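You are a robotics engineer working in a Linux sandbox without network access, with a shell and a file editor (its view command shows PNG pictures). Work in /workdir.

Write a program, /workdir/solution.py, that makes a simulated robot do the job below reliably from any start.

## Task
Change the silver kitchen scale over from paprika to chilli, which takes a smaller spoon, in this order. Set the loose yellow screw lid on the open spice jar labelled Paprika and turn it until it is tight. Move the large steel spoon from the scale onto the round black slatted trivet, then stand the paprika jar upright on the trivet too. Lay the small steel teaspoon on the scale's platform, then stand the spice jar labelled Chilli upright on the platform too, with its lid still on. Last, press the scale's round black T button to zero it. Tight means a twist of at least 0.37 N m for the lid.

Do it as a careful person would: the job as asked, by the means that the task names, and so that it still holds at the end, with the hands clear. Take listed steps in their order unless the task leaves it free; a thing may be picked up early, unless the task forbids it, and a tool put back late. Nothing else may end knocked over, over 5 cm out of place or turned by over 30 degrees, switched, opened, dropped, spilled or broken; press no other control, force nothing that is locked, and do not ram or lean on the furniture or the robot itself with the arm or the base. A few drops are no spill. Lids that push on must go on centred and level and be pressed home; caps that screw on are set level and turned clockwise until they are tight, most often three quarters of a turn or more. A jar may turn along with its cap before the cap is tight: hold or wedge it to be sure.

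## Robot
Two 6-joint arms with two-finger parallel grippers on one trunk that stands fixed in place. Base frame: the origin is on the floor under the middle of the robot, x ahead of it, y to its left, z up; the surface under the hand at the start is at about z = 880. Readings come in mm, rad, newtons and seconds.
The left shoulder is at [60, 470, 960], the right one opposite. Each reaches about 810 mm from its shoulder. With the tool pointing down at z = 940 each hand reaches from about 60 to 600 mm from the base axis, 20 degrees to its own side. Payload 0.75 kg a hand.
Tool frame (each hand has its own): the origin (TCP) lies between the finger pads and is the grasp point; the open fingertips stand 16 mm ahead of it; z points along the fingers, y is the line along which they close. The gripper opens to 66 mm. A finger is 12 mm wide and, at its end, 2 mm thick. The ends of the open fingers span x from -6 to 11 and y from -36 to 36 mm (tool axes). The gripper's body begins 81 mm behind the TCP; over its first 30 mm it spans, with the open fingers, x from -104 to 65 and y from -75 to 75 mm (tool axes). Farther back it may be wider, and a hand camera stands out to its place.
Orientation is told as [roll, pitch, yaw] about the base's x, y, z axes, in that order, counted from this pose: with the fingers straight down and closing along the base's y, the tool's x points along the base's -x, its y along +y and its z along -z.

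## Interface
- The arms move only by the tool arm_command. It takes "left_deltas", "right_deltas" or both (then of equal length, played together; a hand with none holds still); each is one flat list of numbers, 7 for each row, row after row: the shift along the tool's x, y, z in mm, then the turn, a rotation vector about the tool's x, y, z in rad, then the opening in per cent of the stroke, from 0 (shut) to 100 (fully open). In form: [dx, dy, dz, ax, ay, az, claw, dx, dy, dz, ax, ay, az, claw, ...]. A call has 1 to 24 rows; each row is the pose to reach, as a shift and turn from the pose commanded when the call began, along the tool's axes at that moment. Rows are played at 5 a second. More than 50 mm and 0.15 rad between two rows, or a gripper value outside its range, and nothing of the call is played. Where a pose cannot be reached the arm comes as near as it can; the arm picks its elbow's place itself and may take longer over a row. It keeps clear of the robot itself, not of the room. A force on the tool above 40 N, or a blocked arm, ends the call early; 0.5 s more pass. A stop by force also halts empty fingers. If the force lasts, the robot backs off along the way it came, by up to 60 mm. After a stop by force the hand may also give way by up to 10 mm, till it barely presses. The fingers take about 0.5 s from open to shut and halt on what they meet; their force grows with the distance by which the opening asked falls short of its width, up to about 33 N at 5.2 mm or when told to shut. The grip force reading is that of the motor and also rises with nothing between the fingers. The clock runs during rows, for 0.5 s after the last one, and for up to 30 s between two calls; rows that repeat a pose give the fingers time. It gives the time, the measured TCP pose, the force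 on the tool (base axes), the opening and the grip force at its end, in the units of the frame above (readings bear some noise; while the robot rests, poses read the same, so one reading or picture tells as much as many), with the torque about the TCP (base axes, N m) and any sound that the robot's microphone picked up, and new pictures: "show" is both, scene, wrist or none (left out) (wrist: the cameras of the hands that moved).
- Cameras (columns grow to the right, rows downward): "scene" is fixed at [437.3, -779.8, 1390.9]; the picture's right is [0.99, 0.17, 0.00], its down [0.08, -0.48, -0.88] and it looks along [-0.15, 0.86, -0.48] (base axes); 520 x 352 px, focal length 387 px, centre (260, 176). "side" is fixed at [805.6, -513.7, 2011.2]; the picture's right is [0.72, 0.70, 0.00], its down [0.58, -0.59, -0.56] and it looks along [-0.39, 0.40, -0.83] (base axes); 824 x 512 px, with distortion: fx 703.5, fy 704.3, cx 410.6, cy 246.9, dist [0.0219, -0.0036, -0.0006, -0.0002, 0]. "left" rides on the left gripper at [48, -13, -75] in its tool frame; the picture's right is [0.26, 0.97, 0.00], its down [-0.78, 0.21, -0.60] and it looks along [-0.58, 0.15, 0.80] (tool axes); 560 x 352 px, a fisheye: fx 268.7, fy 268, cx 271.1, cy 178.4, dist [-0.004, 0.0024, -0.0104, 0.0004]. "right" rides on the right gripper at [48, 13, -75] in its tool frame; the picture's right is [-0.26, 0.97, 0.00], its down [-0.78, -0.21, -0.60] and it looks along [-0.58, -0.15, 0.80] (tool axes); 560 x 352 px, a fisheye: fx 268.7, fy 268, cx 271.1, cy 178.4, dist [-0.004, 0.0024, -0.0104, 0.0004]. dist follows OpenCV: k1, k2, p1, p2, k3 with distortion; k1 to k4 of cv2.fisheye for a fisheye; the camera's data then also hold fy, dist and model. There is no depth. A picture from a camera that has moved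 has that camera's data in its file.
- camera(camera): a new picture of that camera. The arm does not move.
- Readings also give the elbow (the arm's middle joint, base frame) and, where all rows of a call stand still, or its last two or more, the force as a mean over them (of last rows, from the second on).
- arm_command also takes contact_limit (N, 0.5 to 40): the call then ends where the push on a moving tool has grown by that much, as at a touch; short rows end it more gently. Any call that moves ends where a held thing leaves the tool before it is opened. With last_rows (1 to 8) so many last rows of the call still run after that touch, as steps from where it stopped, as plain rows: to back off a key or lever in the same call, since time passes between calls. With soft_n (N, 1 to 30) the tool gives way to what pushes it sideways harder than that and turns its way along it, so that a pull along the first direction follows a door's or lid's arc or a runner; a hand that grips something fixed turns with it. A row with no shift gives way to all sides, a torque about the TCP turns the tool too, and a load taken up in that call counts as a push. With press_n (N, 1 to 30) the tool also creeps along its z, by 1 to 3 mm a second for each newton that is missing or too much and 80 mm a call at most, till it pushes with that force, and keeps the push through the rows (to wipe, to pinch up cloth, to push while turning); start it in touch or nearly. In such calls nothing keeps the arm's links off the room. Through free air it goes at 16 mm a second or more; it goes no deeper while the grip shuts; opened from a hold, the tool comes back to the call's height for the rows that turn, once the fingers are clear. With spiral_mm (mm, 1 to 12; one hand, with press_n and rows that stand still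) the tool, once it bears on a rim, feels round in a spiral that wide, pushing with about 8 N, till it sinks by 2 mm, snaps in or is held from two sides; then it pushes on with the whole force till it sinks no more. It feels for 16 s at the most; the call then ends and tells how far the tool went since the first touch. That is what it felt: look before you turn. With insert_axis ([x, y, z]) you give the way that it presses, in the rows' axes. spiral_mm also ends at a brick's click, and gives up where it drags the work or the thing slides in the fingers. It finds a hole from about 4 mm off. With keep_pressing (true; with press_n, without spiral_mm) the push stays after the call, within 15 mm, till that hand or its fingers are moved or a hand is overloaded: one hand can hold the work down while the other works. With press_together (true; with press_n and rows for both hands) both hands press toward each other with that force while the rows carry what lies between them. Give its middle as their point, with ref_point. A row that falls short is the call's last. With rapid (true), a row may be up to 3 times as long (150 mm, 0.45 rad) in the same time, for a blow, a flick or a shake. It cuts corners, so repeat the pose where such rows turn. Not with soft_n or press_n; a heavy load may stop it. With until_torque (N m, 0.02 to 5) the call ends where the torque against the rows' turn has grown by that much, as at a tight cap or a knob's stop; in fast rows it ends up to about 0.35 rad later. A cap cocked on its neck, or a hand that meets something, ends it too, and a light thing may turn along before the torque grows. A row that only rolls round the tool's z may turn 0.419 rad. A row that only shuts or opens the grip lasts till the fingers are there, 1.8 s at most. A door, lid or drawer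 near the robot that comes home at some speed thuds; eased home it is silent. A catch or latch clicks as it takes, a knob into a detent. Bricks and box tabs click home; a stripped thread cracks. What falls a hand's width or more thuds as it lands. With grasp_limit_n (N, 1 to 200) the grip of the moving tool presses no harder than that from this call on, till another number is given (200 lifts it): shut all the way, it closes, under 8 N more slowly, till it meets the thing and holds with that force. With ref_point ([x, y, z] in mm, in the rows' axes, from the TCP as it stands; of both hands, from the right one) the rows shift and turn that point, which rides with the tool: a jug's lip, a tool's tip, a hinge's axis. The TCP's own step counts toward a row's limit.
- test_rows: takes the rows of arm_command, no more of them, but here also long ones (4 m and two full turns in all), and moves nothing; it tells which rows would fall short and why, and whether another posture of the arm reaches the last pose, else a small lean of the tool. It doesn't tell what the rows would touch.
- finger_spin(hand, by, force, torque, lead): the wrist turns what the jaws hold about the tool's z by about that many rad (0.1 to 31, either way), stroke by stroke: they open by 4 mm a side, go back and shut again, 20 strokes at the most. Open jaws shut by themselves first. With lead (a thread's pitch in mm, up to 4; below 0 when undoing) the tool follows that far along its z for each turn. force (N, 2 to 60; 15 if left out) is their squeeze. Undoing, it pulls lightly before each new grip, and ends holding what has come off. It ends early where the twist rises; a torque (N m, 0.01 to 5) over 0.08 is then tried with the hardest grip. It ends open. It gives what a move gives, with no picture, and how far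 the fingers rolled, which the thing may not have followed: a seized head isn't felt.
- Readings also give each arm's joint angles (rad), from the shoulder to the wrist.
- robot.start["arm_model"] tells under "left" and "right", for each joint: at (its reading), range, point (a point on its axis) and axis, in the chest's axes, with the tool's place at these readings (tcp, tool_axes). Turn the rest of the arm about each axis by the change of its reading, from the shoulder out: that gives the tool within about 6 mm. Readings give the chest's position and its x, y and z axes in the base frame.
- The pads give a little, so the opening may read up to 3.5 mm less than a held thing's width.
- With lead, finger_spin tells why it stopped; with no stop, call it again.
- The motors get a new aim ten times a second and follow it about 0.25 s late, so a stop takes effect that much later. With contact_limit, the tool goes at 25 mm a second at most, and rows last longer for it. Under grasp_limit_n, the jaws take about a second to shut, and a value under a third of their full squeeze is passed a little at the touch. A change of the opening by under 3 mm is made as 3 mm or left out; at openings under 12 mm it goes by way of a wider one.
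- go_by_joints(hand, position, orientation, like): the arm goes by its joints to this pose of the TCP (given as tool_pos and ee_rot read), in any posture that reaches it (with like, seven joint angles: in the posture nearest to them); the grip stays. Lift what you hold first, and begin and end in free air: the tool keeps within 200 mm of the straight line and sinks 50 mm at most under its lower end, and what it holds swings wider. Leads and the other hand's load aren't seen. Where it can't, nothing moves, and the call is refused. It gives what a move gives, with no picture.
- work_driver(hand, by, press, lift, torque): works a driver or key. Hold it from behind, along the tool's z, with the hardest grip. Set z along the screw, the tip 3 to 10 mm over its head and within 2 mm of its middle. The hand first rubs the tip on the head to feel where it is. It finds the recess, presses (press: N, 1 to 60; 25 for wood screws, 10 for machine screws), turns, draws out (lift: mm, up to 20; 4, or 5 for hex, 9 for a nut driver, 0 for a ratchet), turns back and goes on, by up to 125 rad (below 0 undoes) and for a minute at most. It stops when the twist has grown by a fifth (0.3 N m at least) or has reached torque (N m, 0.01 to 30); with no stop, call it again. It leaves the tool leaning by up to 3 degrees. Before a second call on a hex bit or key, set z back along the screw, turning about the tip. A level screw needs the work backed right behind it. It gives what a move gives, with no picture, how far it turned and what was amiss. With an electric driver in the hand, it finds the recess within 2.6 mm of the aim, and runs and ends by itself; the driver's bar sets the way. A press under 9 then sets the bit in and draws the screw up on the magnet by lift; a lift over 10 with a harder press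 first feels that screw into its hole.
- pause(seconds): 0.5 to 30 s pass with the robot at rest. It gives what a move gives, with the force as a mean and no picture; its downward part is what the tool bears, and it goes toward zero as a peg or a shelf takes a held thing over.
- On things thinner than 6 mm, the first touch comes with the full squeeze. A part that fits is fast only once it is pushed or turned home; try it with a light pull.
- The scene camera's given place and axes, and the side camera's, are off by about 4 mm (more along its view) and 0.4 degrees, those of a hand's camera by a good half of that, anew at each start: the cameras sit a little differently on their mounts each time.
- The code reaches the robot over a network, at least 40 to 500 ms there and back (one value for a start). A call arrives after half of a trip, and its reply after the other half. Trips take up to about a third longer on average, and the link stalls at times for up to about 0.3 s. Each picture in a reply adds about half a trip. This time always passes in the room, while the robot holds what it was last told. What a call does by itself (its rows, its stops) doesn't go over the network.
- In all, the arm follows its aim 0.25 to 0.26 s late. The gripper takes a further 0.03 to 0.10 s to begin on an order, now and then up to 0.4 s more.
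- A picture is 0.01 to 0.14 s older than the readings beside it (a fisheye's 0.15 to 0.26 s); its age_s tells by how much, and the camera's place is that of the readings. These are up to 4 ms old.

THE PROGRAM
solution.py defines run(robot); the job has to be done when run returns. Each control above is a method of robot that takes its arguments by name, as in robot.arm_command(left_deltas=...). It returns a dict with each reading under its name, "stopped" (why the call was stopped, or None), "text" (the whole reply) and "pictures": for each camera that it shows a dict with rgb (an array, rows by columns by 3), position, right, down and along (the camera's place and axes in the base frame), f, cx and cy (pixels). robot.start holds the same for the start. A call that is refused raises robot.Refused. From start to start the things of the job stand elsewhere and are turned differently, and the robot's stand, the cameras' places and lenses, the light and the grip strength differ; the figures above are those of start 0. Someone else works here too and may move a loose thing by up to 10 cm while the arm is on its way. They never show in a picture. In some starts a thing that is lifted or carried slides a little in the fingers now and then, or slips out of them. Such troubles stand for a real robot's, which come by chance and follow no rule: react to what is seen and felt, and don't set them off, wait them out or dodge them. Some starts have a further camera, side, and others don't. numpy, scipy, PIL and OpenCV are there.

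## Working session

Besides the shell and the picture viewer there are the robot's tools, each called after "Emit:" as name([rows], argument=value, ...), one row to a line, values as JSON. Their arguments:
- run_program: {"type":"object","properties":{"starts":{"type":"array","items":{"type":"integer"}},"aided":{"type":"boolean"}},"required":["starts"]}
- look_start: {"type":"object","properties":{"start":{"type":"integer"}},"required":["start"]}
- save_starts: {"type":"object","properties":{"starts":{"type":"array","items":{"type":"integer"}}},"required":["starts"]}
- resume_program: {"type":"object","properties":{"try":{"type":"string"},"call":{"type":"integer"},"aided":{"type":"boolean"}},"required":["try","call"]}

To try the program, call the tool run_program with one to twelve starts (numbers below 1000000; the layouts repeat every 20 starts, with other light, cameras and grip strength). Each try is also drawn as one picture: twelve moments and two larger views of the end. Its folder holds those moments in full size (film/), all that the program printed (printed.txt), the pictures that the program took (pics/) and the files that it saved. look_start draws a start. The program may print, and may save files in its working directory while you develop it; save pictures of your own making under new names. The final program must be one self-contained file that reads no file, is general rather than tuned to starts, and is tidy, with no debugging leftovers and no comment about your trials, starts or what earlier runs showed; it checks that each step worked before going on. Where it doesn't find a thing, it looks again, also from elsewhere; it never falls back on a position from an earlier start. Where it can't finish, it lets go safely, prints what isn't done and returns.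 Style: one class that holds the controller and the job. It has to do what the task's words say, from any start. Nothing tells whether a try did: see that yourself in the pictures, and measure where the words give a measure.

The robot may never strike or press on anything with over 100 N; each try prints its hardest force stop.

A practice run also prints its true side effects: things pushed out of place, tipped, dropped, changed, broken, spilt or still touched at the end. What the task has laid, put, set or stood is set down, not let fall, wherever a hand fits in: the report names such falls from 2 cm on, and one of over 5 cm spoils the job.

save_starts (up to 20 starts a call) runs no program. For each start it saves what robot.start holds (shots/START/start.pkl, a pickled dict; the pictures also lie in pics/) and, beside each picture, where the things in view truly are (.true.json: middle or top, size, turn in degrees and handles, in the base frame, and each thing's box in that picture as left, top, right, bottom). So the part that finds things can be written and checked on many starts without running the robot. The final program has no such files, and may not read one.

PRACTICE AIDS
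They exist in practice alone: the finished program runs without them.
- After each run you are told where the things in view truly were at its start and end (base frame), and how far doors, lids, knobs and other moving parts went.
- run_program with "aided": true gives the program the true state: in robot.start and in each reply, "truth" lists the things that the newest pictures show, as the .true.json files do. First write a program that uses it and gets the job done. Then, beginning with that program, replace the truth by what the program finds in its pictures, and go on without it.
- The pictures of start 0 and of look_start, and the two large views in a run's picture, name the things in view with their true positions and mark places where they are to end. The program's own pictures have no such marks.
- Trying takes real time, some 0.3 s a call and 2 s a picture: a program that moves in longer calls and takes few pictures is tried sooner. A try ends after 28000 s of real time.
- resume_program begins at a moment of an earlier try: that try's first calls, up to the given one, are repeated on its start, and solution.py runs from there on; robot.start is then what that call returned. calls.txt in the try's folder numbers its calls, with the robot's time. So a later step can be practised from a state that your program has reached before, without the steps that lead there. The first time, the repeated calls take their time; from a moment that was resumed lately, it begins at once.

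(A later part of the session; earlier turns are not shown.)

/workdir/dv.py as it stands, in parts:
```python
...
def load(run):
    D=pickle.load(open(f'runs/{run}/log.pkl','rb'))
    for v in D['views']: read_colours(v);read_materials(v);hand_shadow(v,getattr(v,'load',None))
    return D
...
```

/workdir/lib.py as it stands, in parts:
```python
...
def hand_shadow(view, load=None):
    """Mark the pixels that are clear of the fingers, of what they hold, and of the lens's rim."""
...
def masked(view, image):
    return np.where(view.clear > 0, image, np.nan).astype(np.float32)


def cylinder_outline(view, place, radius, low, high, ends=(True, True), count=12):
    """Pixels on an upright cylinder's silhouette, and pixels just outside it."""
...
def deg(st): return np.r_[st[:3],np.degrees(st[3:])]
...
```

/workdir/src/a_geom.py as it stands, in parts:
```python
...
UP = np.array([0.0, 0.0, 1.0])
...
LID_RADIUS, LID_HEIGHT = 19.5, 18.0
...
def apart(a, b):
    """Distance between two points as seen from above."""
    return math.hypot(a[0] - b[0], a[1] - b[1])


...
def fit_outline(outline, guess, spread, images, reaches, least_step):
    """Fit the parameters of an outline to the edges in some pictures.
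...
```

```bash
cd /workdir && cat src/d_job.py src/z_dev.py full.py build.sh ed.py rep.py dv.py ms.py
```

```text
    # ------------------------------------------------------------- the job

    def set_lid(self):
        """Set the lid on the open jar where that stands, and start it on its thread."""
        lid, jar = self.lid, self.paprika
        for thing in (jar, lid):
            if thing.lost:
                self.find(thing)
        while True:
            seat = np.array([[*(jar.place + (SEATED_HEIGHT - LID_HEIGHT) * UP), 0.0]])
            arm, pick, put, pose = self.plan_leg(lid, seat, [jar])
            self.pick(arm, lid, pick)
            if pose[2] > TABLE:
                break
            self.put(arm, put, pose)
        sides = [raised(arm, shifted(put, in_axes(0, put[3], 8, side)), put[2] + 30) for side in (90, -90)]
        sides.sort(key=lambda side: apart(side, pick))
        self.carry(arm, sides[0])
        views = []
        for side in sides:
            self.go(arm, side, stride=20.0)
            self.check_hold(arm)
            views.append(self.look(arm))
        self.confirm(jar, views, 30.0)
        seat = jar.place + (SEATED_HEIGHT - LID_HEIGHT) * UP
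        put = gripping(lid, seat, 0.0, put[3], put[4])
        self.settle(arm, shifted(put, 26 * UP), 2.0)
        view = self.look(arm)
        expected = view.tool[0] + view.tool[1] @ lid.pad - lid.hold
        foot, share = gauge_lid(view, expected)
        note('in hand', view.tool[1].T @ (foot - expected), share)
        if share < 0.45:
            raise RuntimeError("the lid sits askew in the fingers")
        if np.linalg.norm(foot - expected) > 3:
            put = shifted(put, expected - foot)
        self.settle(arm, shifted(put, 16 * UP), 0.7)
        self.go(arm, shifted(put, 10 * UP), free=False)
        self.touch_down(arm, put)
        foot, share = gauge_lid(self.snap(arm), seat)
        note('seated', foot - seat, share)
        if share < 0.45 or np.linalg.norm(foot - seat) > 6:
            self.go(arm, shifted(put, 30 * UP), stride=10.0)
            raise RuntimeError("the lid does not go onto the neck")
        self.things.remove(lid)
        vars(jar).update(vars(make_thing(jar.name, "jar", SEATED_HEIGHT)), place=jar.place)
        self.open_hand(arm, 100.0)
        self.snap(arm)
        self.withdraw(arm)

    def steadying_stances(self, place, yaw=None):
        """The right hand's stances to close on a jar from the side, from just short of it; and the room they have."""
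        options = []
        for yaw in self.counter.yaw + np.array([10, 0, 20, -10]) * DEG if yaw is None else [yaw]:
            stances = np.array([np.r_[place + 38 * UP + ahead * heading(yaw), yaw, 85 * DEG] for ahead in (-58, -28, 2)])
            clear = room(carried(stances, hand_points(66)), self.others(self.paprika), TABLE).min()
            if within_reach(self.arms["right"], stances).all():
                options.append((min(clear, 25), stances))
        return max(options, key=lambda option: option[0], default=(-1.0, None))

    def screwing_room(self, place):
        """How much room both hands have to tighten the lid with the jar at this place."""
        turner = np.array([np.r_[place + (CLOSED_HEIGHT + 3) * UP, yaw, 0] for yaw in np.arange(12) * 30 * DEG])
        if not within_reach(self.arms["left"], raised(self.arms["left"], turner, TRAVEL)).any() or apart(place, self.arms["left"].point[1]) > 535:
            return -1.0
        return min(self.steadying_stances(place)[0], room(carried(turner, hand_points(66)), self.others(self.paprika), TABLE).min(),
                   self.elbow_room(self.paprika, np.array([[*place, 0]]))[0])

    def stop_steadying(self, arm):
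        self.park(self.arms["left"])
        self.open_hand(arm, 100.0)
        here = self.stance(arm)
        back = shifted(here, -min(max(-beside(here[:3], self.counter) + 14, 0), 60) * heading(here[3]))
        self.go(arm, back, raised(arm, back, TRAVEL + 40), stride=20.0)
        arm.steadying = False
        self.park(arm)

    def tighten_lid(self):
        """Stand the jar at the counter's edge, where the right hand can hold it from the side, and screw the lid tight."""
        jar, turner, holder = self.paprika, self.arms["left"], self.arms["right"]

        def spots():
            places = in_axes(self.counter.place, self.counter.yaw, 46, np.arange(-60.0, 200.0, 10))
            return np.array([[*max(places, key=lambda place: min(self.screwing_room(place), 22) - 0.03 * abs(place[1] - 80)), 0]])

        self.bring(jar, spots, lambda: 32 < -beside(jar.place, self.counter) < 54 and jar.place[2] == TABLE and self.screwing_room(jar.place) > 5)
        short = self.steadying_stances(jar.place)[1][0]
        self.travel(holder, np.r_[short[:2], TRAVEL, short[3], 40 * DEG])
        self.confirm(jar, [self.look(holder)])
        holder.steadying = True
        self.go(holder, raised(holder, short, TRAVEL), short)
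        outward = bearing(jar.place - turner.point[1])
        self.travel(turner, np.r_[jar.place[:2], TRAVEL + 20, outward + 0.5, 0])
        self.confirm(jar, [self.look(turner)])
        stances = self.steadying_stances(jar.place, short[3])[1]
        self.settle(holder, stances[0], 2.0)
        self.go(holder, stances[-1], stride=10.0)
        self.settle(holder, stances[-1], 1.5)
        self.set_claw(holder, 0.0)
        if self.gap(holder) < 33:
            raise RuntimeError("the paprika jar is not in the hand")
        self.confirm(jar, [self.look(turner)])
        self.screw_down(turner, outward + 130 * DEG)
        vars(jar).update(vars(make_thing(jar.name, "jar", CLOSED_HEIGHT)), place=jar.place)
        self.stop_steadying(holder)

    def screw_down(self, arm, first):
        """Turn the lid clockwise, in strokes from the yaw `first` and with a light push, till the wrist feels it tight."""
        def grip(yaw, push):
            sunk = (SEATED_HEIGHT - CLOSED_HEIGHT) * min(self.turned / (270 * DEG), 1) + push
            return gripping(self.lid, self.paprika.place + (SEATED_HEIGHT - LID_HEIGHT - sunk) * UP, 0.0, yaw, 0.0)

        for _ in range(4):
            yaw, twists = first, []
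            self.go(arm, raised(arm, grip(yaw, 0), TRAVEL))
            self.settle(arm, grip(yaw, 0))
            self.set_claw(arm, 0.0)
            tight = False
            while self.lid.width[0] < self.gap(arm) and yaw > first - 260 * DEG and not tight:
                step = (5 if twists and twists[-1] > 0.2 else 15) * DEG
                yaw, self.turned = yaw - step, self.turned + step
                self.go(arm, grip(yaw, 2.5), free=False)
                twists.append(self.now[arm.hand + "_moment"][2])
                tight = twists[-1] > FIRM_TWIST or len(twists) > 6 and min(twists[-6:]) > LEAST_TWIST
            note('stroke', np.degrees(self.turned).round(), twists, self.stance(arm)[:3] - grip(yaw, 0)[:3], self.gap(arm))
            self.open_hand(arm, 100.0)
            self.go(arm, raised(arm, self.stance(arm), TRAVEL + 20))
            if tight:
                return
        raise RuntimeError("the lid does not get tight")

    def rests_on(self, thing, middle, yaw, half):
        offset = thing.place - middle
        return abs(offset[2]) < 1 and abs(offset @ heading(yaw)) < half and abs(offset @ heading(yaw + math.pi / 2)) < half

    def roomy(self, thing, poses, middle):
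        """Those of some poses that leave a thing room, the nearest to a middle first."""
        poses = np.array(poses)
        poses = poses[self.elbow_room(thing, poses) > min(13, self.elbow_room(thing, poses).max() - 1)]
        return poses[np.argsort(np.linalg.norm(poses[:, :2] - middle[:2], axis=1), kind="stable")][:8]

    def move_to_trivet(self, thing):
        """A spoon goes across the slats, a jar over a gap between two of them."""
        trivet = self.trivet
        self.find(trivet)

        def goals():
            if thing.kind == "spoon":
                spots = [(u, 5 * end, end * math.pi / 2) for u in (-20, 20) for end in (1, -1)]
            else:
                spots = [(u, v, 0) for u in range(-45, 46, 5) for v in np.array([-1.5, -0.5, 0.5, 1.5]) * SLAT_PITCH]
            return self.roomy(thing, [[*in_axes(trivet.place, trivet.yaw, u, v), trivet.yaw + yaw] for u, v, yaw in spots], trivet.place)

        self.bring(thing, goals, lambda: self.rests_on(thing, trivet.place, trivet.yaw, 48))

    def move_to_platform(self, thing):
        scale = self.scale

        def middle():
            return in_axes(scale.place, scale.yaw, *PLATFORM)

        def goals():
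            if thing.kind == "spoon":
                spots = [(*in_axes(0, yaw, 3, side)[:2], yaw) for yaw in np.array([1, 3, 5, 7]) * math.pi / 4 for side in (16, -16)]
            else:
                spots = [(u, v, 0) for u in range(-40, 41, 5) for v in range(-40, 41, 5)]
            return self.roomy(thing, [[*in_axes(middle(), scale.yaw, u, v), scale.yaw + yaw] for u, v, yaw in spots], middle())

        self.bring(thing, goals, lambda: self.rests_on(thing, middle(), scale.yaw, 45))

    def press_button(self):
        arm, scale = self.arms["left"], self.scale
        if scale.lost:
            self.find(scale)
        button = in_axes(scale.place, scale.yaw, *BUTTON)
        stances = np.array([np.r_[button + 16 * UP + 3 * heading(yaw), yaw, 0] for yaw in np.arange(24) * 15 * DEG])
        ease = np.minimum(room(carried(stances, hand_points(0)), self.others(), SCALE_TOP), 30) - 2 * wrist_turn(arm, stances) ** 2
        stance = stances[np.where(within_reach(arm, stances), ease, -np.inf).argmax()]
        self.travel(arm, shifted(stance, 50 * UP))
        place, share = fit_disc([self.look(arm)], lambda view: -view.light, button, 8.0, 5)
        note('button', place - button, share)
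        if share < 0.5:
            scale.lost = True
            raise RuntimeError("the button is not where it was")
        stance = shifted(stance, place - button)
        self.set_claw(arm, 0.0)
        self.settle(arm, shifted(stance, 10 * UP))
        self.touch_down(arm, stance, 5.0)
        self.go(arm, shifted(stance, 40 * UP))
        self.set_claw(arm, 100.0)
        if not shows_zero(self.view_of(in_axes(scale.place, scale.yaw, BUTTON[0], 0)), scale):
            raise RuntimeError("the scale does not show zero")

    def attempt(self, step, tries=5):
        """Do a step, recovering from setbacks; tells whether it got done."""
        for _ in range(tries):
            try:
                self.recover()
                step()
                return True
            except (RuntimeError, self.robot.Refused) as setback:
                print("setback:", setback)
                note("SETBACK", setback)
        return False

    def do_job(self):
        steps = [("find the things", self.survey), ("set the lid on the paprika jar", self.set_lid),
                 ("tighten the lid", self.tighten_lid),
                 ("move the large spoon to the trivet", lambda: self.move_to_trivet(self.spoon)),
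                 ("stand the paprika jar on the trivet", lambda: self.move_to_trivet(self.paprika)),
                 ("lay the teaspoon on the scale", lambda: self.move_to_platform(self.teaspoon)),
                 ("stand the chilli jar on the scale", lambda: self.move_to_platform(self.chilli)),
                 ("zero the scale", self.press_button)]
        while steps and self.attempt(steps[0][1]):
            note('DONE', steps[0][0], self.now['clock'])
            steps.pop(0)
        self.attempt(lambda: [self.park(arm) for arm in self.arms.values()], 2)
        print("not done: " + "; ".join(name for name, _ in steps) if steps else "the job is done")


import pickle, time, traceback, copy, builtins
NOTES=[]
def note(*a): NOTES.append(' '.join(map(str,a)))
np.set_printoptions(precision=1, suppress=True, linewidth=190)
def deg(st): return np.r_[st[:3],np.degrees(st[3:])]
class Dev(ScaleChangeover):
    def __init__(s, robot):
        s.log = []; s.views = []; s.tag = ''; s.n = 0
        super().__init__(robot)
    def call(s, control, **k):
        o = super().call(control, **k); s.n += 1
        s.log.append((control, k, {a: b for a, b in o.items() if a not in ('pictures', 'truth')},
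                      {h: (s.stance(a), a.held and a.held.name) for h, a in s.arms.items()}))
        x = [l for l in extra(s) if 'joints allow' not in l]
        if x: note('  !! call', s.n, 't', o['clock'], x)
        return o
    def snap(s, arm, picture=None):
        v = super().snap(arm, picture); s.n += picture is None
        v.truth = s.now.get('truth'); v.load = arm.load; v.ncall = s.n; v.things = copy.deepcopy(s.things); v.held = arm.held and arm.held.name
        import inspect
        v.tag = '/'.join([f.function for f in inspect.stack(0)[1:5] if f.function not in ('look','snap')][:2]); v.index = len(s.views)
        s.views.append(v); return v
    def look(s, arm, picture=None):
        v = super().look(arm, picture)
        note('  look', v.index, arm.hand, v.tag, 'call', s.n, 't', s.now['clock'], 'n', v.agreed, v.residue[:3])
        return v
    def sightings(s, thing, views, around):
        f = super().sightings(thing, views, around)
        note('    see', thing.name, [v.index for v in views][-3:], ['%.2f %s %.0f' % (a, b, np.degrees(c)) for a, b, c in sorted(f, key=lambda x: -x[0])[:3]])
        return f
    def plan_leg(s, thing, goals, ignoring=()):
        t = time.process_time(); r = super().plan_leg(thing, goals, ignoring)
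        note('LEG', thing.name, r[0].hand, deg(r[1]), '->', deg(r[2]), '%.1fs' % (time.process_time() - t)); return r
    def plan_carry(s, arm, goal):
        t = time.process_time(); r = super().plan_carry(arm, goal)
        note('  carry', len(r), 'gap', s.gap(arm), 'z', r[0, 2].round(), r[:, 2].max().round(), 'mid', deg(r[len(r) // 2]), '%.1fs' % (time.process_time() - t)); return r
    def touch_down(s, arm, stance, *a):
        r = super().touch_down(arm, stance, *a); note('  touch %.1f' % r, s.stance(arm)[:2] - stance[:2], s.now[arm.hand + '_ft_force'], 'gap', s.gap(arm)); return r
    def save(s):
        V = [SimpleNamespace(**{k: x for k, x in vars(v).items() if k == 'rgb' or not (isinstance(x, np.ndarray) and x.shape[:2] == v.rgb.shape[:2])}) for v in s.views]
        open('notes.txt','w').write('\n'.join(NOTES)+'\n')
        pickle.dump(dict(start=s.robot.start, log=s.log, views=V, arms=s.arms, things=s.things), open('log.pkl', 'wb'))
def run(robot):
    s = Dev(robot)
    try:
        experiment(s)
    except Exception:
        print(traceback.format_exc())
    finally:
        s.save()
def extra(s):
    keys=[k for k in s.now if k!='text']
    return [l for l in s.now['text'].split('\n') if not any(l.startswith(k+':') for k in keys if k!='stopped' and ('left_' in k or 'right_' in k or 'chest' in k or k=='clock'))]
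def state(s,a,what=''):
    p,R=s.pose(a);h=a.hand;o=s.now
    note('#%d'%s.n,what,h,deg(s.stance(a)),'roll %.1f'%np.degrees(R[2,1]),'q',np.degrees(s.joints(a)),'lead',np.degrees(s.aimed_joints(a)-s.joints(a)),'gap',o[h+'_finger_gap'],o[h+'_finger_force'],'F',o[h+'_ft_force'],'M',o[h+'_moment'])
def experiment(s):
    s.do_job()
#!/bin/bash
# build.sh experiment.py : development build
cd /workdir; cat src/[a-y]_*.py src/z_dev.py $1 > solution.py; cat src/[a-y]_*.py src/z_dev.py > lib.py; python3 -c "import solution"
def sub(p,a,b,n=1):
    s=open(p).read();assert a in s,(p,a);open(p,'w').write(s.replace(a,b) if n==0 else s.replace(a,b,n))
def cut(p,a,b,new):
    s=open(p).read();i=s.index(a);j=s.index(b,i+1) if b else len(s);open(p,'w').write(s[:i]+new+s[j:])
G,S,T,C,W,J,Z=('/workdir/src/'+n+'.py' for n in ('a_geom','a_see','a_things','b_ctrl','c_world','d_job','z_dev'))
# rep.py run-prefix... : terse digest of runs
import sys,glob,re
for pre in sys.argv[1:]:
  for d in sorted(glob.glob('runs/'+pre+'*')):
    L=open(d+'/notes.txt').read().split('\n');print('==',d[5:])
    for l in L:
        if re.match(r'SETBACK|  !!|in hand|seated|stroke|button|HELD',l) and 'heard: click' not in l: print('  ',l[:230])
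    print('   weak:',[ (m[1][:8],m[2],m[3][:4]) for l in L for m in [re.match(r"    see (.*?) (\[.*?\]) \['?(.*)",l)] if m and (m[3].startswith(']') or float(m[3][:4])<.5)])
    print('   handle',[l.split()[1] for l in L if l.startswith('    handle')],'touch',[l.split()[1] for l in L if l.startswith('  touch')],'legs',sum(l.startswith('LEG') for l in L),'minmatch',min([int(re.search(r' n (\d+)',l)[1]) for l in L if l.startswith('  look')] or [0]))
from lib import *
import glob,json
def load(run):
    D=pickle.load(open(f'runs/{run}/log.pkl','rb'))
    for v in D['views']: read_colours(v);read_materials(v);hand_shadow(v,getattr(v,'load',None))
    return D
def truth(n):
    T={}
    for f in glob.glob(f'shots/{n%20}/pics/*.true.json'):
        for t in json.load(open(f))['things']:
            c=t.get('centre',t.get('top'));k=t['name']
            if k=='spice jar': k='paprika' if c[2]>940 else 'chilli'
            if k=='lid' and c[2]>900: continue
            T[k]=(np.array(c),t.get('yaw',0)*DEG)
    return T
def patch(v,c,ex,ey,w,h,s=3,grid=10):
    a=(np.arange(int(w*s))/s-w/2);b=(h/2-np.arange(int(h*s))/s)
    G=np.array(c)+a[None,:,None]*ex+b[:,None,None]*ey
    im=sample(v.rgb,project(v,G),smooth=cv2.INTER_CUBIC)[:,:,::-1].copy()
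    if grid:
        for i in np.arange(-(w//2//grid)*grid,w/2,grid):
            for j in np.arange(-(h//2//grid)*grid,h/2,grid):
                cv2.circle(im,(int((i+w/2)*s),int((h/2-j)*s)),1,(255,0,0) if i%50 and j%50 else (255,255,0),-1)
    return im
def tile(ims,cols,name='tmp/a.png'):
    H=max(i.shape[0] for i in ims);W=max(i.shape[1] for i in ims);rows=(len(ims)+cols-1)//cols
    M=np.zeros((rows*H,cols*W,3),np.uint8)
    for k,im in enumerate(ims):
        if im.ndim==2: im=im[...,None]
        M[k//cols*H:k//cols*H+im.shape[0],k%cols*W:k%cols*W+im.shape[1]]=im
    cv2.imwrite(name,M)
def crop(v,c,mm,layers,pts=None,size=260):
    px=project(v,np.array(c,float));R=max(int(268*mm/np.linalg.norm(c-v.place)),4);out=[]
    for L in layers:
        if L.ndim==2: L=np.dstack([np.clip(np.nan_to_num(L,nan=0.3)*255,0,255).astype(np.uint8)]*3)
        else: L=L[:,:,::-1]
        k=size/(2*R);M=np.array([[k,0,size/2-k*px[0]],[0,k,size/2-k*px[1]]])
        im=cv2.warpAffine(np.ascontiguousarray(L),M,(size,size),flags=cv2.INTER_CUBIC)
        if pts is not None:
            for q in pts: cv2.circle(im,tuple(np.round((q-px)*k+size/2).astype(int)),1,(255,100,0),-1)
        out.append(im)
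    return np.vstack(out)
# ms.py cols scale run:idx ... : sheet of logged views from several runs
import sys,pickle,cv2,numpy as np
cols=int(sys.argv[1]);sc=float(sys.argv[2]);ims=[];C={}
for k in sys.argv[3:]:
    r,i=k.split(':')
    if r not in C: C={r:pickle.load(open(f'runs/{r}/log.pkl','rb'))}
    for j in i.split(','):
        v=C[r]['views'][int(j)];im=cv2.resize(v.rgb[:,:,::-1],None,fx=sc,fy=sc,interpolation=cv2.INTER_AREA if sc<1 else cv2.INTER_CUBIC)
        t=f'{r[-3:]}:{j} {v.arm.hand} {v.tag}';cv2.putText(im,t,(4,14),0,0.5,(0,0,0),3);cv2.putText(im,t,(4,14),0,0.5,(0,255,255),1);ims.append(im)
H,W=ims[0].shape[:2];rows=(len(ims)+cols-1)//cols
M=np.zeros((rows*H,cols*W,3),np.uint8)
for k,im in enumerate(ims): M[k//cols*H:k//cols*H+H,k%cols*W:k%cols*W+W]=im
cv2.imwrite('tmp/a.png',M)
```

```bash
cd /workdir && ls runs && python3 rep.py 010 && sed -n 1,80p runs/010_start123/notes.txt | cut -c1-220
```

```text
002_start0
003_start0
003_start21
004_start0
005_start101
005_start102
005_start103
005_start104
005_start105
005_start106
005_start107
005_start108
005_start110
005_start111
005_start112
005_start116
006_start113
007_start121
008_start121
009_start121
010_start122
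010_start123
010_start130
010_start131
== 010_start122
   in hand [-3.4  0.3  1.6] 0.6071428571428571
   seated [ 0.7 -1.2 -2.3] 0.5535714285714286
   stroke 260.0 [0.08, 0.13, 0.12, 0.13, 0.13, 0.07, 0.06, 0.07, 0.08, 0.12, 0.05, 0.08, 0.09, 0.09, 0.13, 0.13, 0.43, 0.59] [ 1.2 -0.5 -1.3] 37.5
   stroke 280.0 [0.36, 0.64] [-2.3 -1.8 -0.8] 37.5
   SETBACK the large spoon has moved
   SETBACK the large spoon has moved
   SETBACK the large spoon has moved
   SETBACK the large spoon has moved
   SETBACK the large spoon has moved
   weak: [('teaspoon', '[7, 8, 9]', '0.47'), ('large sp', '[30]', '0.40'), ('large sp', '[31]', '0.46'), ('large sp', '[33]', '0.41'), ('large sp', '[35]', '0.47'), ('large sp', '[37]', '0.41'), ('large sp', '[39]', '0.44')]
   handle ['0.88'] touch ['-3.7', '-0.7', '-2.3'] legs 8 minmatch 48
== 010_start123
   in hand [-1.7  0.4  1.6] 0.5535714285714286
   seated [ 1.7 -1.5  8.3] 0.6428571428571429
   SETBACK the lid does not go onto the neck
   in hand [-2.3  0.4  0.1] 0.7142857142857143
   seated [ 1.6 -0.8  6.4] 0.7321428571428571
   SETBACK the lid does not go onto the neck
   in hand [0.2 0.2 3.1] 0.7321428571428571
   seated [1.4 0.2 8. ] 0.8214285714285714
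   SETBACK the lid does not go onto the neck
   in hand [-2.8  0.3 -0.6] 0.5892857142857143
   seated [ 1.5 -1.   9.8] 0.5
   SETBACK the lid does not go onto the neck
   in hand [-1.3  0.3  0.2] 0.5535714285714286
   seated [ 1.1 -0.4  8.1] 0.6785714285714286
   SETBACK the lid does not go onto the neck
   weak: [('large sp', '[7, 8, 9]', '0.42'), ('teaspoon', '[7, 8, 9]', '0.31'), ('paprika ', '[30, 31]', '0.49'), ('paprika ', '[48, 49]', '0.44')]
   handle [] touch ['10.4', '3.6', '5.5', '-0.4', '8.2', '0.0', '9.8', '1.7', '9.5', '-2.5'] legs 5 minmatch 40
== 010_start130
   SETBACK the paprika jar is not where it was
   in hand [-0.9  0.2  2.7] 0.7678571428571429
   seated [ 1.1 -0.2 -1.5] 0.6607142857142857
   stroke 265.0 [0.09, 0.03, 0.12, 0.12, 0.08, 0.13, 0.09, 0.1, 0.06, 0.11, 0.07, 0.12, 0.08, 0.07, 0.07, 0.08, 0.38, 0.29, 0.44] [ 0.  -1.3 -0.7] 37.2
   stroke 280.0 [0.69] [-0.8  0.6 -2. ] 37.4
     !! call 249 t 393.5 ['stopped in row 5 (left hand): the held thing left the tool; the commanded pose is now the measured one']
   SETBACK the left arm stopped short: stopped in row 5 (left hand): the held thing left the tool; the commanded pose is now the measured one
   button [0.8 0.7 0. ] 1.0
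   weak: [('paprika ', '[12, 13]', ']'), ('paprika ', '[17]', ']'), ('paprika ', '[21, 22]', '0.41')]
   handle ['0.91', '0.93', '0.97', '0.97'] touch ['3.7', '1.4', '1.4', '13.3', '2.5', '-1.4', '0.1', '4.1', '-3.0'] legs 9 minmatch 40
== 010_start131
   in hand [-0.4  0.2  1.5] 0.7678571428571429
   seated [0.8 0.5 6.4] 0.7857142857142857
   SETBACK the lid does not go onto the neck
   in hand [-2.8  0.2 -1.1] 0.6964285714285714
   seated [ 1.1 -0.9 -2.8] 0.6428571428571429
   stroke 265.0 [0.08, 0.07, 0.02, 0.06, 0.07, 0.04, 0.1, 0.07, 0.09, 0.09, 0.07, 0.04, 0.06, 0.07, 0.08, 0.1, 0.44, 0.57, 0.65] [ 1.2  0.5 -0.4] 37.7
   SETBACK the teaspoon is not where it was
   SETBACK the teaspoon has moved
   button [0.3 0.8 0. ] 1.0
   weak: [('large sp', '[7, 8, 9]', '0.38'), ('large sp', '[44]', '0.47'), ('teaspoon', '[53]', '0.36')]
   handle ['0.97', '0.94', '0.01', '0.99'] touch ['7.0', '-0.8', '-3.0', '-1.0', '-0.9', '-1.5', '-1.3', '0.1', '-0.2', '-2.8'] legs 10 minmatch 22
    see scale [7, 8, 9] ['0.91 [419.3 203.6 898. ] 0']
    see trivet [7, 8, 9] ['1.00 [ 306.1 -257.   898. ] -72']
    see lid [7, 8, 9] ['1.00 [281.4  74.3 880. ] 0', '1.00 [281.3  74.3 880. ] 0', '1.00 [281.4  74.3 880. ] 0']
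    see chilli jar [7, 8, 9] ['0.96 [259.8 -29.7 880. ] 0']
    see paprika jar [7, 8, 9] ['0.61 [429.  147.7 898. ] 0', '0.61 [429.  147.7 898. ] 0']
    see large spoon [7, 8, 9] ['0.42 [245.1 232.  880. ] 136', '0.39 [244.5 234.2 880. ] 134', '0.37 [411.9 252.8 898. ] 9']
    see teaspoon [7, 8, 9] ['0.31 [ 527.2 -378.2  880. ] -145']
DONE find the things 38.4
LEG lid left [282.4  72.6 901.  300.    0. ] -> [ 430.5  146.3 1007.5  315.     0. ] 0.0s
  look 10 left pick/set_lid call 22 t 54.3 n 82 [ 0.1  0.3 -0.3]
    see lid [10] ['0.85 [280.4  74.  880. ] 0']
  look 11 left pick/set_lid call 24 t 56.7 n 152 [0.4 0.  0.5]
    see lid [11] ['0.90 [281.1  75.2 880. ] 0', '0.90 [281.1  75.2 880. ] 0']
  carry 8 gap 38.1 z 916.0 931.0 mid [333.8  75.6 931.  -51.2  -0. ] 0.0s
  look 12 left set_lid/attempt call 31 t 67.5 n 64 [-0.8  0.2 -0.3]
  look 13 left set_lid/attempt call 33 t 70.8 n 40 [-0.8  0.1 -0.3]
    see paprika jar [12, 13] ['0.51 [429.4 147.5 898. ] 0', '0.39 [275.2  -2.  880. ] 0']
  look 14 left set_lid/attempt call 37 t 75.3 n 57 [-0.4  0.2 -0.1]
in hand [-1.7  0.4  1.6] 0.5535714285714286
  touch 10.4 [-0.1 -0.2] [16.9, -13.4, 10.1] gap 38.1
seated [ 1.7 -1.5  8.3] 0.6428571428571429
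SETBACK the lid does not go onto the neck
  carry 18 gap 38.1 z 1033.0 1033.0 mid [341.7  45.8 931.  -44.9   0.4] 0.1s
  look 16 left put/set_aside call 44 t 86.2 n 100 [-0.1  0.3  0.3]
  touch 3.6 [ 0.2 -0.5] [10.7, -14.4, 2.1] gap 38.1
  look 18 left put/set_aside call 52 t 94.8 n 77 [-0.3 -0.  -0.2]
    see lid [18] ['1.00 [368.2  43.1 880. ] 0']
LEG lid left [368.7  41.2 901.  285.    0. ] -> [ 430.9  146.  1007.5  315.     0. ] 0.0s
  look 19 left pick/set_lid call 54 t 96.8 n 91 [-0.4  0.  -0.3]
    see lid [19] ['1.00 [368.4  43.  880. ] 0']
  look 20 left pick/set_lid call 56 t 99.2 n 176 [0.2 0.2 0.6]
    see lid [20] ['0.96 [368.1  44.  880. ] 0', '0.94 [368.1  44.  880. ] 0']
  carry 7 gap 37.9 z 931.0 931.0 mid [371.8  59.8 931.  -59.9  -0. ] 0.0s
  look 21 left set_lid/attempt call 65 t 112.2 n 64 [-0.4  0.4 -0.3]
  look 22 left set_lid/attempt call 67 t 115.5 n 47 [-0.4  0.1 -0.1]
    see paprika jar [21, 22] ['0.50 [429.4 147.5 898. ] 0', '0.42 [274.6  -3.  880. ] 0']
  look 23 left set_lid/attempt call 71 t 120.0 n 55 [-0.4  0.3 -0.8]
in hand [-2.3  0.4  0.1] 0.7142857142857143
  touch 5.5 [0.1 0.2] [-2.1, 3.6, 7.4] gap 37.9
seated [ 1.6 -0.8  6.4] 0.7321428571428571
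SETBACK the lid does not go onto the neck
  carry 19 gap 37.9 z 1032.0 1032.0 mid [332.7  53.4 931.  -44.9   0.6] 0.1s
  look 25 left put/set_aside call 82 t 135.4 n 127 [ 0.2 -0.4  0. ]
  touch -0.4 [0.2 1.1] [-8.5, 11.7, 3.0] gap 37.9
  look 27 left put/set_aside call 92 t 146.0 n 84 [ 0.3  0.4 -0.4]
    see lid [27] ['0.71 [350.2  64.8 880. ] 0']
LEG lid left [350.2  62.8 901.  270.    0. ] -> [ 430.8  146.  1007.5  315.     0. ] 0.0s
  look 28 left pick/set_lid call 94 t 148.0 n 99 [ 0.4 -0.1 -0.4]
    see lid [28] ['1.00 [350.5  63.1 880. ] 0']
  look 29 left pick/set_lid call 96 t 150.3 n 186 [ 0.2 -0.2  0.6]
    see lid [29] ['0.92 [350.1  63.9 880. ] 0']
  carry 9 gap 38.1 z 916.0 931.0 mid [361.8  68.3 931.1 -67.7   0.2] 0.0s
  look 30 left set_lid/attempt call 105 t 163.4 n 60 [-0.1  0.1  0. ]
  look 31 left set_lid/attempt call 107 t 166.4 n 52 [-0.2  0.1  0.1]
    see paprika jar [30, 31] ['0.49 [428.9 147.5 898. ] 0']
  look 32 left set_lid/attempt call 110 t 169.9 n 60 [-0.2  0.1  0.2]
in hand [0.2 0.2 3.1] 0.7321428571428571
  touch 8.2 [0.8 0.4] [17.5, -15.9, 10.2] gap 37.8
seated [1.4 0.2 8. ] 0.8214285714285714
SETBACK the lid does not go onto the neck
  carry 18 gap 37.8 z 1034.0 1034.0 mid [341.9  46.5 931.  -45.2  -0. ] 0.1s
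  look 34 left put/set_aside call 122 t 185.9 n 130 [-0.1  0.5  0.3]
  touch 0.0 [ 0.9 -0.4] [6.5, -10.8, 17.5] gap 37.8
  look 36 left put/set_aside call 132 t 196.6 n 93 [-0.1  0.2 -0.5]
    see lid [36] ['1.00 [372.5  46.4 880. ] 0']
LEG lid left [373.   44.4 901.  285.    0. ] -> [ 430.3  146.1 1007.5  315.     0. ] 0.0s
  look 37 left pick/set_lid call 134 t 198.5 n 107 [ 0.1  0.3 -0.2]
    see lid [37] ['0.85 [371.7  46.9 880. ] 0']
  look 38 left pick/set_lid call 136 t 200.9 n 165 [-0.1  0.4  0.4]
    see lid [38] ['0.96 [371.9  47.7 880. ] 0', '0.96 [371.9  47.6 880. ] 0']
  carry 7 gap 37.6 z 931.0 931.0 mid [372.7  61.9 931.  -60.    0. ] 0.0s
  look 39 left set_lid/attempt call 142 t 210.8 n 68 [ 0.1 -0.1  0.1]
  look 40 left set_lid/attempt call 144 t 213.9 n 56 [-0.2 -0.1  0.2]
    see paprika jar [39, 40] ['0.50 [429.8 148.4 898. ] 0', '0.41 [428.4 146.9 898. ] 0']
  look 41 left set_lid/attempt call 147 t 217.7 n 60 [-0.4  0.2 -0.3]
in hand [-2.8  0.3 -0.6] 0.5892857142857143
  touch 9.8 [-1.1  1. ] [-3.0, 2.7, 0.9] gap 37.6
seated [ 1.5 -1.   9.8] 0.5
SETBACK the lid does not go onto the neck
  carry 18 gap 37.6 z 1031.0 1031.0 mid [341.6  49.2 931.  -45.2   0.8] 0.1s
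```

```bash
cd /workdir && python3 ms.py 2 1.5 010_start123:12,13,14,15 && cat runs/010_start121/printed.txt; ls runs/010_start121 runs/010_start121/film
```

```text
cat: runs/010_start121/printed.txt: No such file or directory
ls: cannot access 'runs/010_start121': No such file or directory
ls: cannot access 'runs/010_start121/film': No such file or directory
```

View /workdir/tmp/a.png

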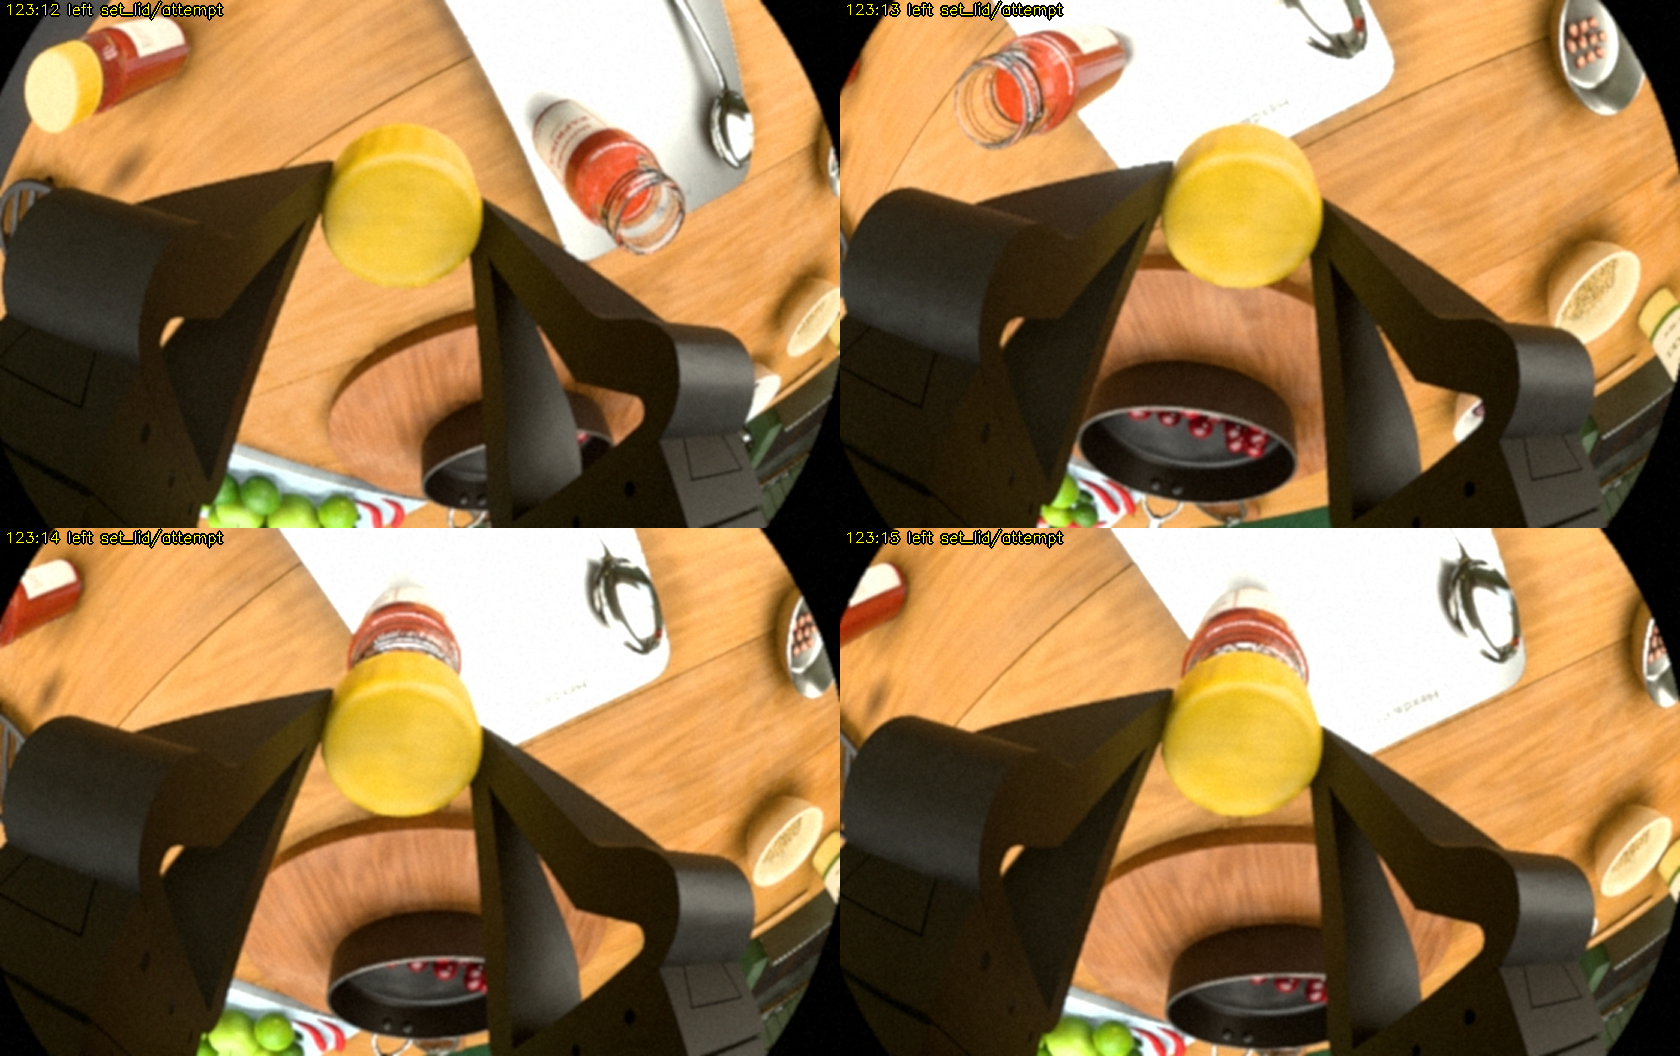

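```bash
cd /workdir && cat > t25.py <<'E'
from dv import *
import sys
for run in sys.argv[1:]:
    D=pickle.load(open(f'runs/{run}/log.pkl','rb'));L=D['log']
    print(run)
    seq=[]
    for i,(c,k,o,st) in enumerate(L):
        h='left' if 'left_deltas' in k else 'right'
        d=np.array(k[h+'_deltas']).reshape(-1,7)
        s=st[h][0];p=L[i-1][3][h][0] if i else s
        small=len(d)==2 and abs(d[-1,2])<25 and d[-1,2]>0.5 and np.linalg.norm(d[-1,3:6])<0.03 and d[-1,6]==0
        if small and abs(s[2]-p[2])<15: seq.append('%.1f/%.1f(%d)'%(d[-1,2],p[2]-s[2],o[h+'_ft_force'][2]));last=(h,st[h][1],s)
        else:
            if len(seq)>2: print(' ',last[0],last[1],deg(last[2]).round(),' '.join(seq))
            seq=[]
E
python3 t25.py 010_start123 010_start130 010_start131 010_start122
```

```text
010_start123
  left lid [ 431.  146. 1018.  -45.    1.] 15.4/11.6(6) 5.7/5.2(7) 5.9/-0.1(10)
  left lid [ 431.  146. 1015.  -45.    1.] 14.6/10.9(7) 6.3/5.7(5) 5.0/2.8(8)
  left lid [373.  44. 901. -75.   0.] 1.6/1.6(-1) 13.6/9.1(5) 1.6/2.2(5) 3.4/2.6(9) 1.5/0.2(13) 3.5/0.1(17)
  left lid [ 430.  148. 1017.  -45.    1.] 8.9/8.8(7) 6.2/6.4(5) 17.3/-0.0(0)
  left lid [ 429.  146. 1017.  -45.    1.] 5.6/2.7(5) 5.5/3.8(5) 5.8/1.8(4)
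  left lid [349.  64. 899. -90.   0.] 2.5/3.8(5) 1.1/1.0(4) 3.9/3.0(5) 1.2/2.4(3) 3.8/0.4(11)
010_start130
  left lid [502. 331. 905. -75.  -0.] 2.6/0.7(3) 5.2/3.5(4) 8.6/7.5(6) 2.5/1.1(11) 2.5/0.2(16)
  right large spoon [ 404. -248.  920.   23.   16.] 2.4/1.9(7) 2.4/1.2(11) 2.4/0.1(14)
  right paprika jar [ 388. -207.  965.   45.   16.] 6.2/3.0(5) 2.4/2.1(5) 2.4/1.4(9)
  left teaspoon [501. 208. 916. -45.   0.] 2.5/0.0(1) 2.5/1.8(1) 2.7/0.4(5)
  left None [ 380.  145.  914. -105.    0.] 2.5/2.8(6) 2.5/2.6(6) 2.5/1.5(7) 2.5/1.8(7) 2.5/0.4(13) 2.5/-0.0(18)
010_start131
  left lid [ 408.  111. 1015.  -45.    0.] 12.3/-1.3(-8) 0.7/-0.0(4) 11.4/7.8(16) 5.4/1.6(17) 1.8/0.5(18)
  left lid [288.  70. 900. -30.   0.] 13.1/8.4(5) 1.1/2.6(4) 3.9/2.0(6) 1.4/0.3(7) 1.4/0.7(6)
  left lid [ 408.  114. 1022.  -45.    0.] 12.8/12.1(5) 10.9/-5.8(-5) 6.7/3.9(3)
  left lid [ 408.  113. 1004.  -45.    0.] 5.0/3.5(5) 2.5/2.4(4) 2.5/1.9(6) 2.5/1.0(4) 2.5/0.0(9)
  left paprika jar [291.  68. 947. -60.   0.] 2.5/2.5(5) 0.9/1.1(0) 4.1/2.9(7) 2.5/0.2(13)
  left large spoon [ 287.  -96.  902. -105.   15.] 8.4/6.6(2) 2.0/3.0(1) 2.4/0.0(1) 2.4/2.8(0) 2.4/0.6(1) 12.7/-2.6(-3)
  right large spoon [ 377. -233.  915.  -18.    0.] 6.4/3.1(6) 1.4/0.4(4) 3.6/0.4(12)
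  right paprika jar [ 387. -193.  965.   45.   16.] 24.3/10.4(5) 7.7/8.6(4) 2.4/2.7(6) 2.4/3.1(4) 2.4/0.4(12) 2.4/0.0(14)
  left teaspoon [478. 130. 916. -45.   1.] 2.5/3.6(1) 2.5/3.0(5) 2.5/0.2(11) 2.5/0.1(14)
  left None [380.  92. 914. -45.   0.] 2.5/1.9(4) 2.5/2.6(5) 2.5/2.6(5) 2.5/1.9(7) 2.5/0.4(14) 2.5/0.1(16)
010_start122
  left lid [ 388.  171. 1016.  -45.    0.] 9.1/8.6(5) 5.9/5.7(6) 4.7/3.0(5)
  left lid [ 389.  170. 1005.  -45.    1.] 2.5/3.9(6) 2.5/2.4(6) 2.5/2.3(9) 2.5/1.0(14)
  left paprika jar [249.  77. 947. -60.   1.] 2.5/2.2(5) 1.0/2.4(4) 4.0/1.3(10) 2.5/0.1(15)
  left large spoon [357.  -2. 896.  -0.   0.] 14.2/7.5(5) 2.6/3.2(5) 1.7/2.1(7) 3.3/1.8(10) 2.5/1.0(11) 2.5/0.5(15)
```

```bash
cd /workdir && cat > t26.py <<'E'
from dv import *
import sys
def gauge(view,foot,sz,sr):
    view = SimpleNamespace(**vars(view)); hand_shadow(view)
    return fit_outline(lambda x: [cylinder_outline(view, x, LID_RADIUS+x[3], x[2] + 0.5-x[3], x[2] + LID_HEIGHT - 0.7+x[3], count=16)],
                       [*foot,0], [6, 6, sz,sr], [masked(view, view.yellow)], (22, 14, 8, 4, 2, 2), 0.12)
for run in sys.argv[1:]:
    D=load(run);V=D['views']
    print(run, D['arms']['left'].camera_place)
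    for v in V:
        if v.held=='lid' and v.tag.startswith('set_lid'):
            jar=[t for t in v.things if t.name=='paprika jar'][0]
            p,R=v.tool;foot=p+R@v.load[:12].mean(0)
            if apart(foot,jar.place)>10: continue
            x,sh=gauge(v,foot,0.5,0.5);x2,sh2=gauge(v,foot,6,0.01)
            print('  ',v.index,'load',v.load[:12].mean(0),'gauged',R.T@(x[:3]-p),'r %.2f sh %.2f'%(x[3],sh),'free',R.T@(x2[:3]-p),'| vs jar',R.T@(x[:3]-jar.place-88.5*UP), 'tilt',np.degrees(R[2,:2]))
E
python3 t26.py 009_start121 010_start123 010_start130 010_start131 010_start122
```

```text
009_start121 [ 44.9 -10.8 -70.7]
   14 load [ 1.  -0.4 18.8] gauged [ 0.7 -0.3 18.9] r -0.22 sh 0.64 free [ 0.1 -0.1 20.2] | vs jar [ -1.5  -0.1 -24.5] tilt [-0.1  0. ]
010_start123 [ 47.2 -10.7 -76. ]
   14 load [ 1.9 -0.2 21.2] gauged [ 1.   0.1 21.2] r -0.20 sh 0.57 free [ 0.4  0.4 22.5] | vs jar [ -1.2   0.3 -27.1] tilt [-0.3 -0.1]
   15 load [ 1.9 -0.2 21.2] gauged [ 1.5 -0.  21.3] r -0.33 sh 0.59 free [ 0.6  0.2 23.1] | vs jar [ -1.5  -0.1 -10.1] tilt [-0.7 -0. ]
   23 load [ 1.8 -2.3 19.6] gauged [ 0.4  0.2 19.7] r -0.23 sh 0.68 free [-0.2  0.4 21.1] | vs jar [ -2.9   0.4 -27.9] tilt [-0.5  0.1]
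   24 load [ 1.8 -2.3 19.6] gauged [ 1.5  0.1 19.7] r -0.22 sh 0.73 free [ 0.9  0.2 20.9] | vs jar [-1.2  0.4 -7.6] tilt [-0.6  0.2]
   32 load [ 4.2 -0.9 22.2] gauged [ 3.  -0.1 22.3] r -0.25 sh 0.75 free [ 2.3  0.2 24.2] | vs jar [ -0.   -0.7 -25.2] tilt [-0.2  0. ]
   33 load [ 4.2 -0.9 22.2] gauged [ 2.9  0.2 22.3] r -0.32 sh 0.86 free [ 2.1  0.4 24. ] | vs jar [-0.   0.9 -9.8] tilt [-0.3 -0.1]
   41 load [ 0.9 -1.  18.6] gauged [ 0.1 -0.  18.7] r -0.27 sh 0.55 free [-0.8  0.3 20.4] | vs jar [ -2.    0.2 -26.9] tilt [ 0.2 -0.2]
   42 load [ 0.9 -1.  18.6] gauged [ 0.8 -0.5 18.7] r -0.20 sh 0.45 free [-0.4  0.2 21. ] | vs jar [ -0.5  -0.3 -12.4] tilt [-0.6  0.2]
   50 load [ 2.2 -0.6 19.4] gauged [ 1.5 -0.  19.5] r -0.21 sh 0.55 free [ 0.7  0.4 21.2] | vs jar [ -1.    0.4 -29.2] tilt [-0.1 -0.1]
   51 load [ 2.2 -0.6 19.4] gauged [ 1.8  0.1 19.6] r -0.39 sh 0.68 free [ 0.7  0.4 21.7] | vs jar [ -0.1   0.2 -10.2] tilt [-0.5  0.1]
010_start130 [ 50.2 -10.4 -79.2]
   23 load [ 1.8 -0.3 22.4] gauged [ 1.6  0.1 22.5] r -0.22 sh 0.79 free [ 1.   0.2 23.7] | vs jar [  1.5   0.8 -24.1] tilt [0.3 0.1]
   24 load [ 1.8 -0.3 22.4] gauged [ 2.4  0.4 22.4] r -0.30 sh 0.68 free [ 1.5  0.6 24.2] | vs jar [-0.2  0.2 -0.3] tilt [-0.3  0. ]
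010_start131 [ 46.  -12.8 -72. ]
   14 load [ 2.7 -0.8 20.3] gauged [ 2.7 -0.2 20.4] r -0.41 sh 0.80 free [ 1.6  0.2 22.6] | vs jar [  1.    0.9 -25.7] tilt [0.1 0. ]
   15 load [ 2.7 -0.8 20.3] gauged [ 1.7  0.3 20.4] r -0.25 sh 0.80 free [ 1.   0.6 21.7] | vs jar [ 0.5  0.6 -7.8] tilt [-0.2  0.1]
   23 load [ 0.5  1.2 17.6] gauged [ 0.4 -0.1 17.7] r -0.43 sh 0.66 free [-0.8  0.3 19.9] | vs jar [ -1.9  -0.7 -27.3] tilt [-0.3 -0.1]
   24 load [ 0.5  1.2 17.6] gauged [ 0.6 -0.2 17.7] r -0.42 sh 0.59 free [-0.6  0.2 19.8] | vs jar [-0.2 -0.2  0.6] tilt [-0.8 -0.1]
010_start122 [ 47.  -10.3 -74. ]
   14 load [ 0.3 -0.4 18.9] gauged [ 0.5 -0.2 19. ] r -0.63 sh 0.59 free [-1.4  0.3 22.6] | vs jar [ -1.9   0.2 -28.5] tilt [ 0.1 -0. ]
   15 load [ 0.3 -0.4 18.9] gauged [ 0.  -0.2 19. ] r -0.40 sh 0.55 free [-1.1  0.1 21.3] | vs jar [-0.1 -0.6  0.1] tilt [-0.7  0. ]
```

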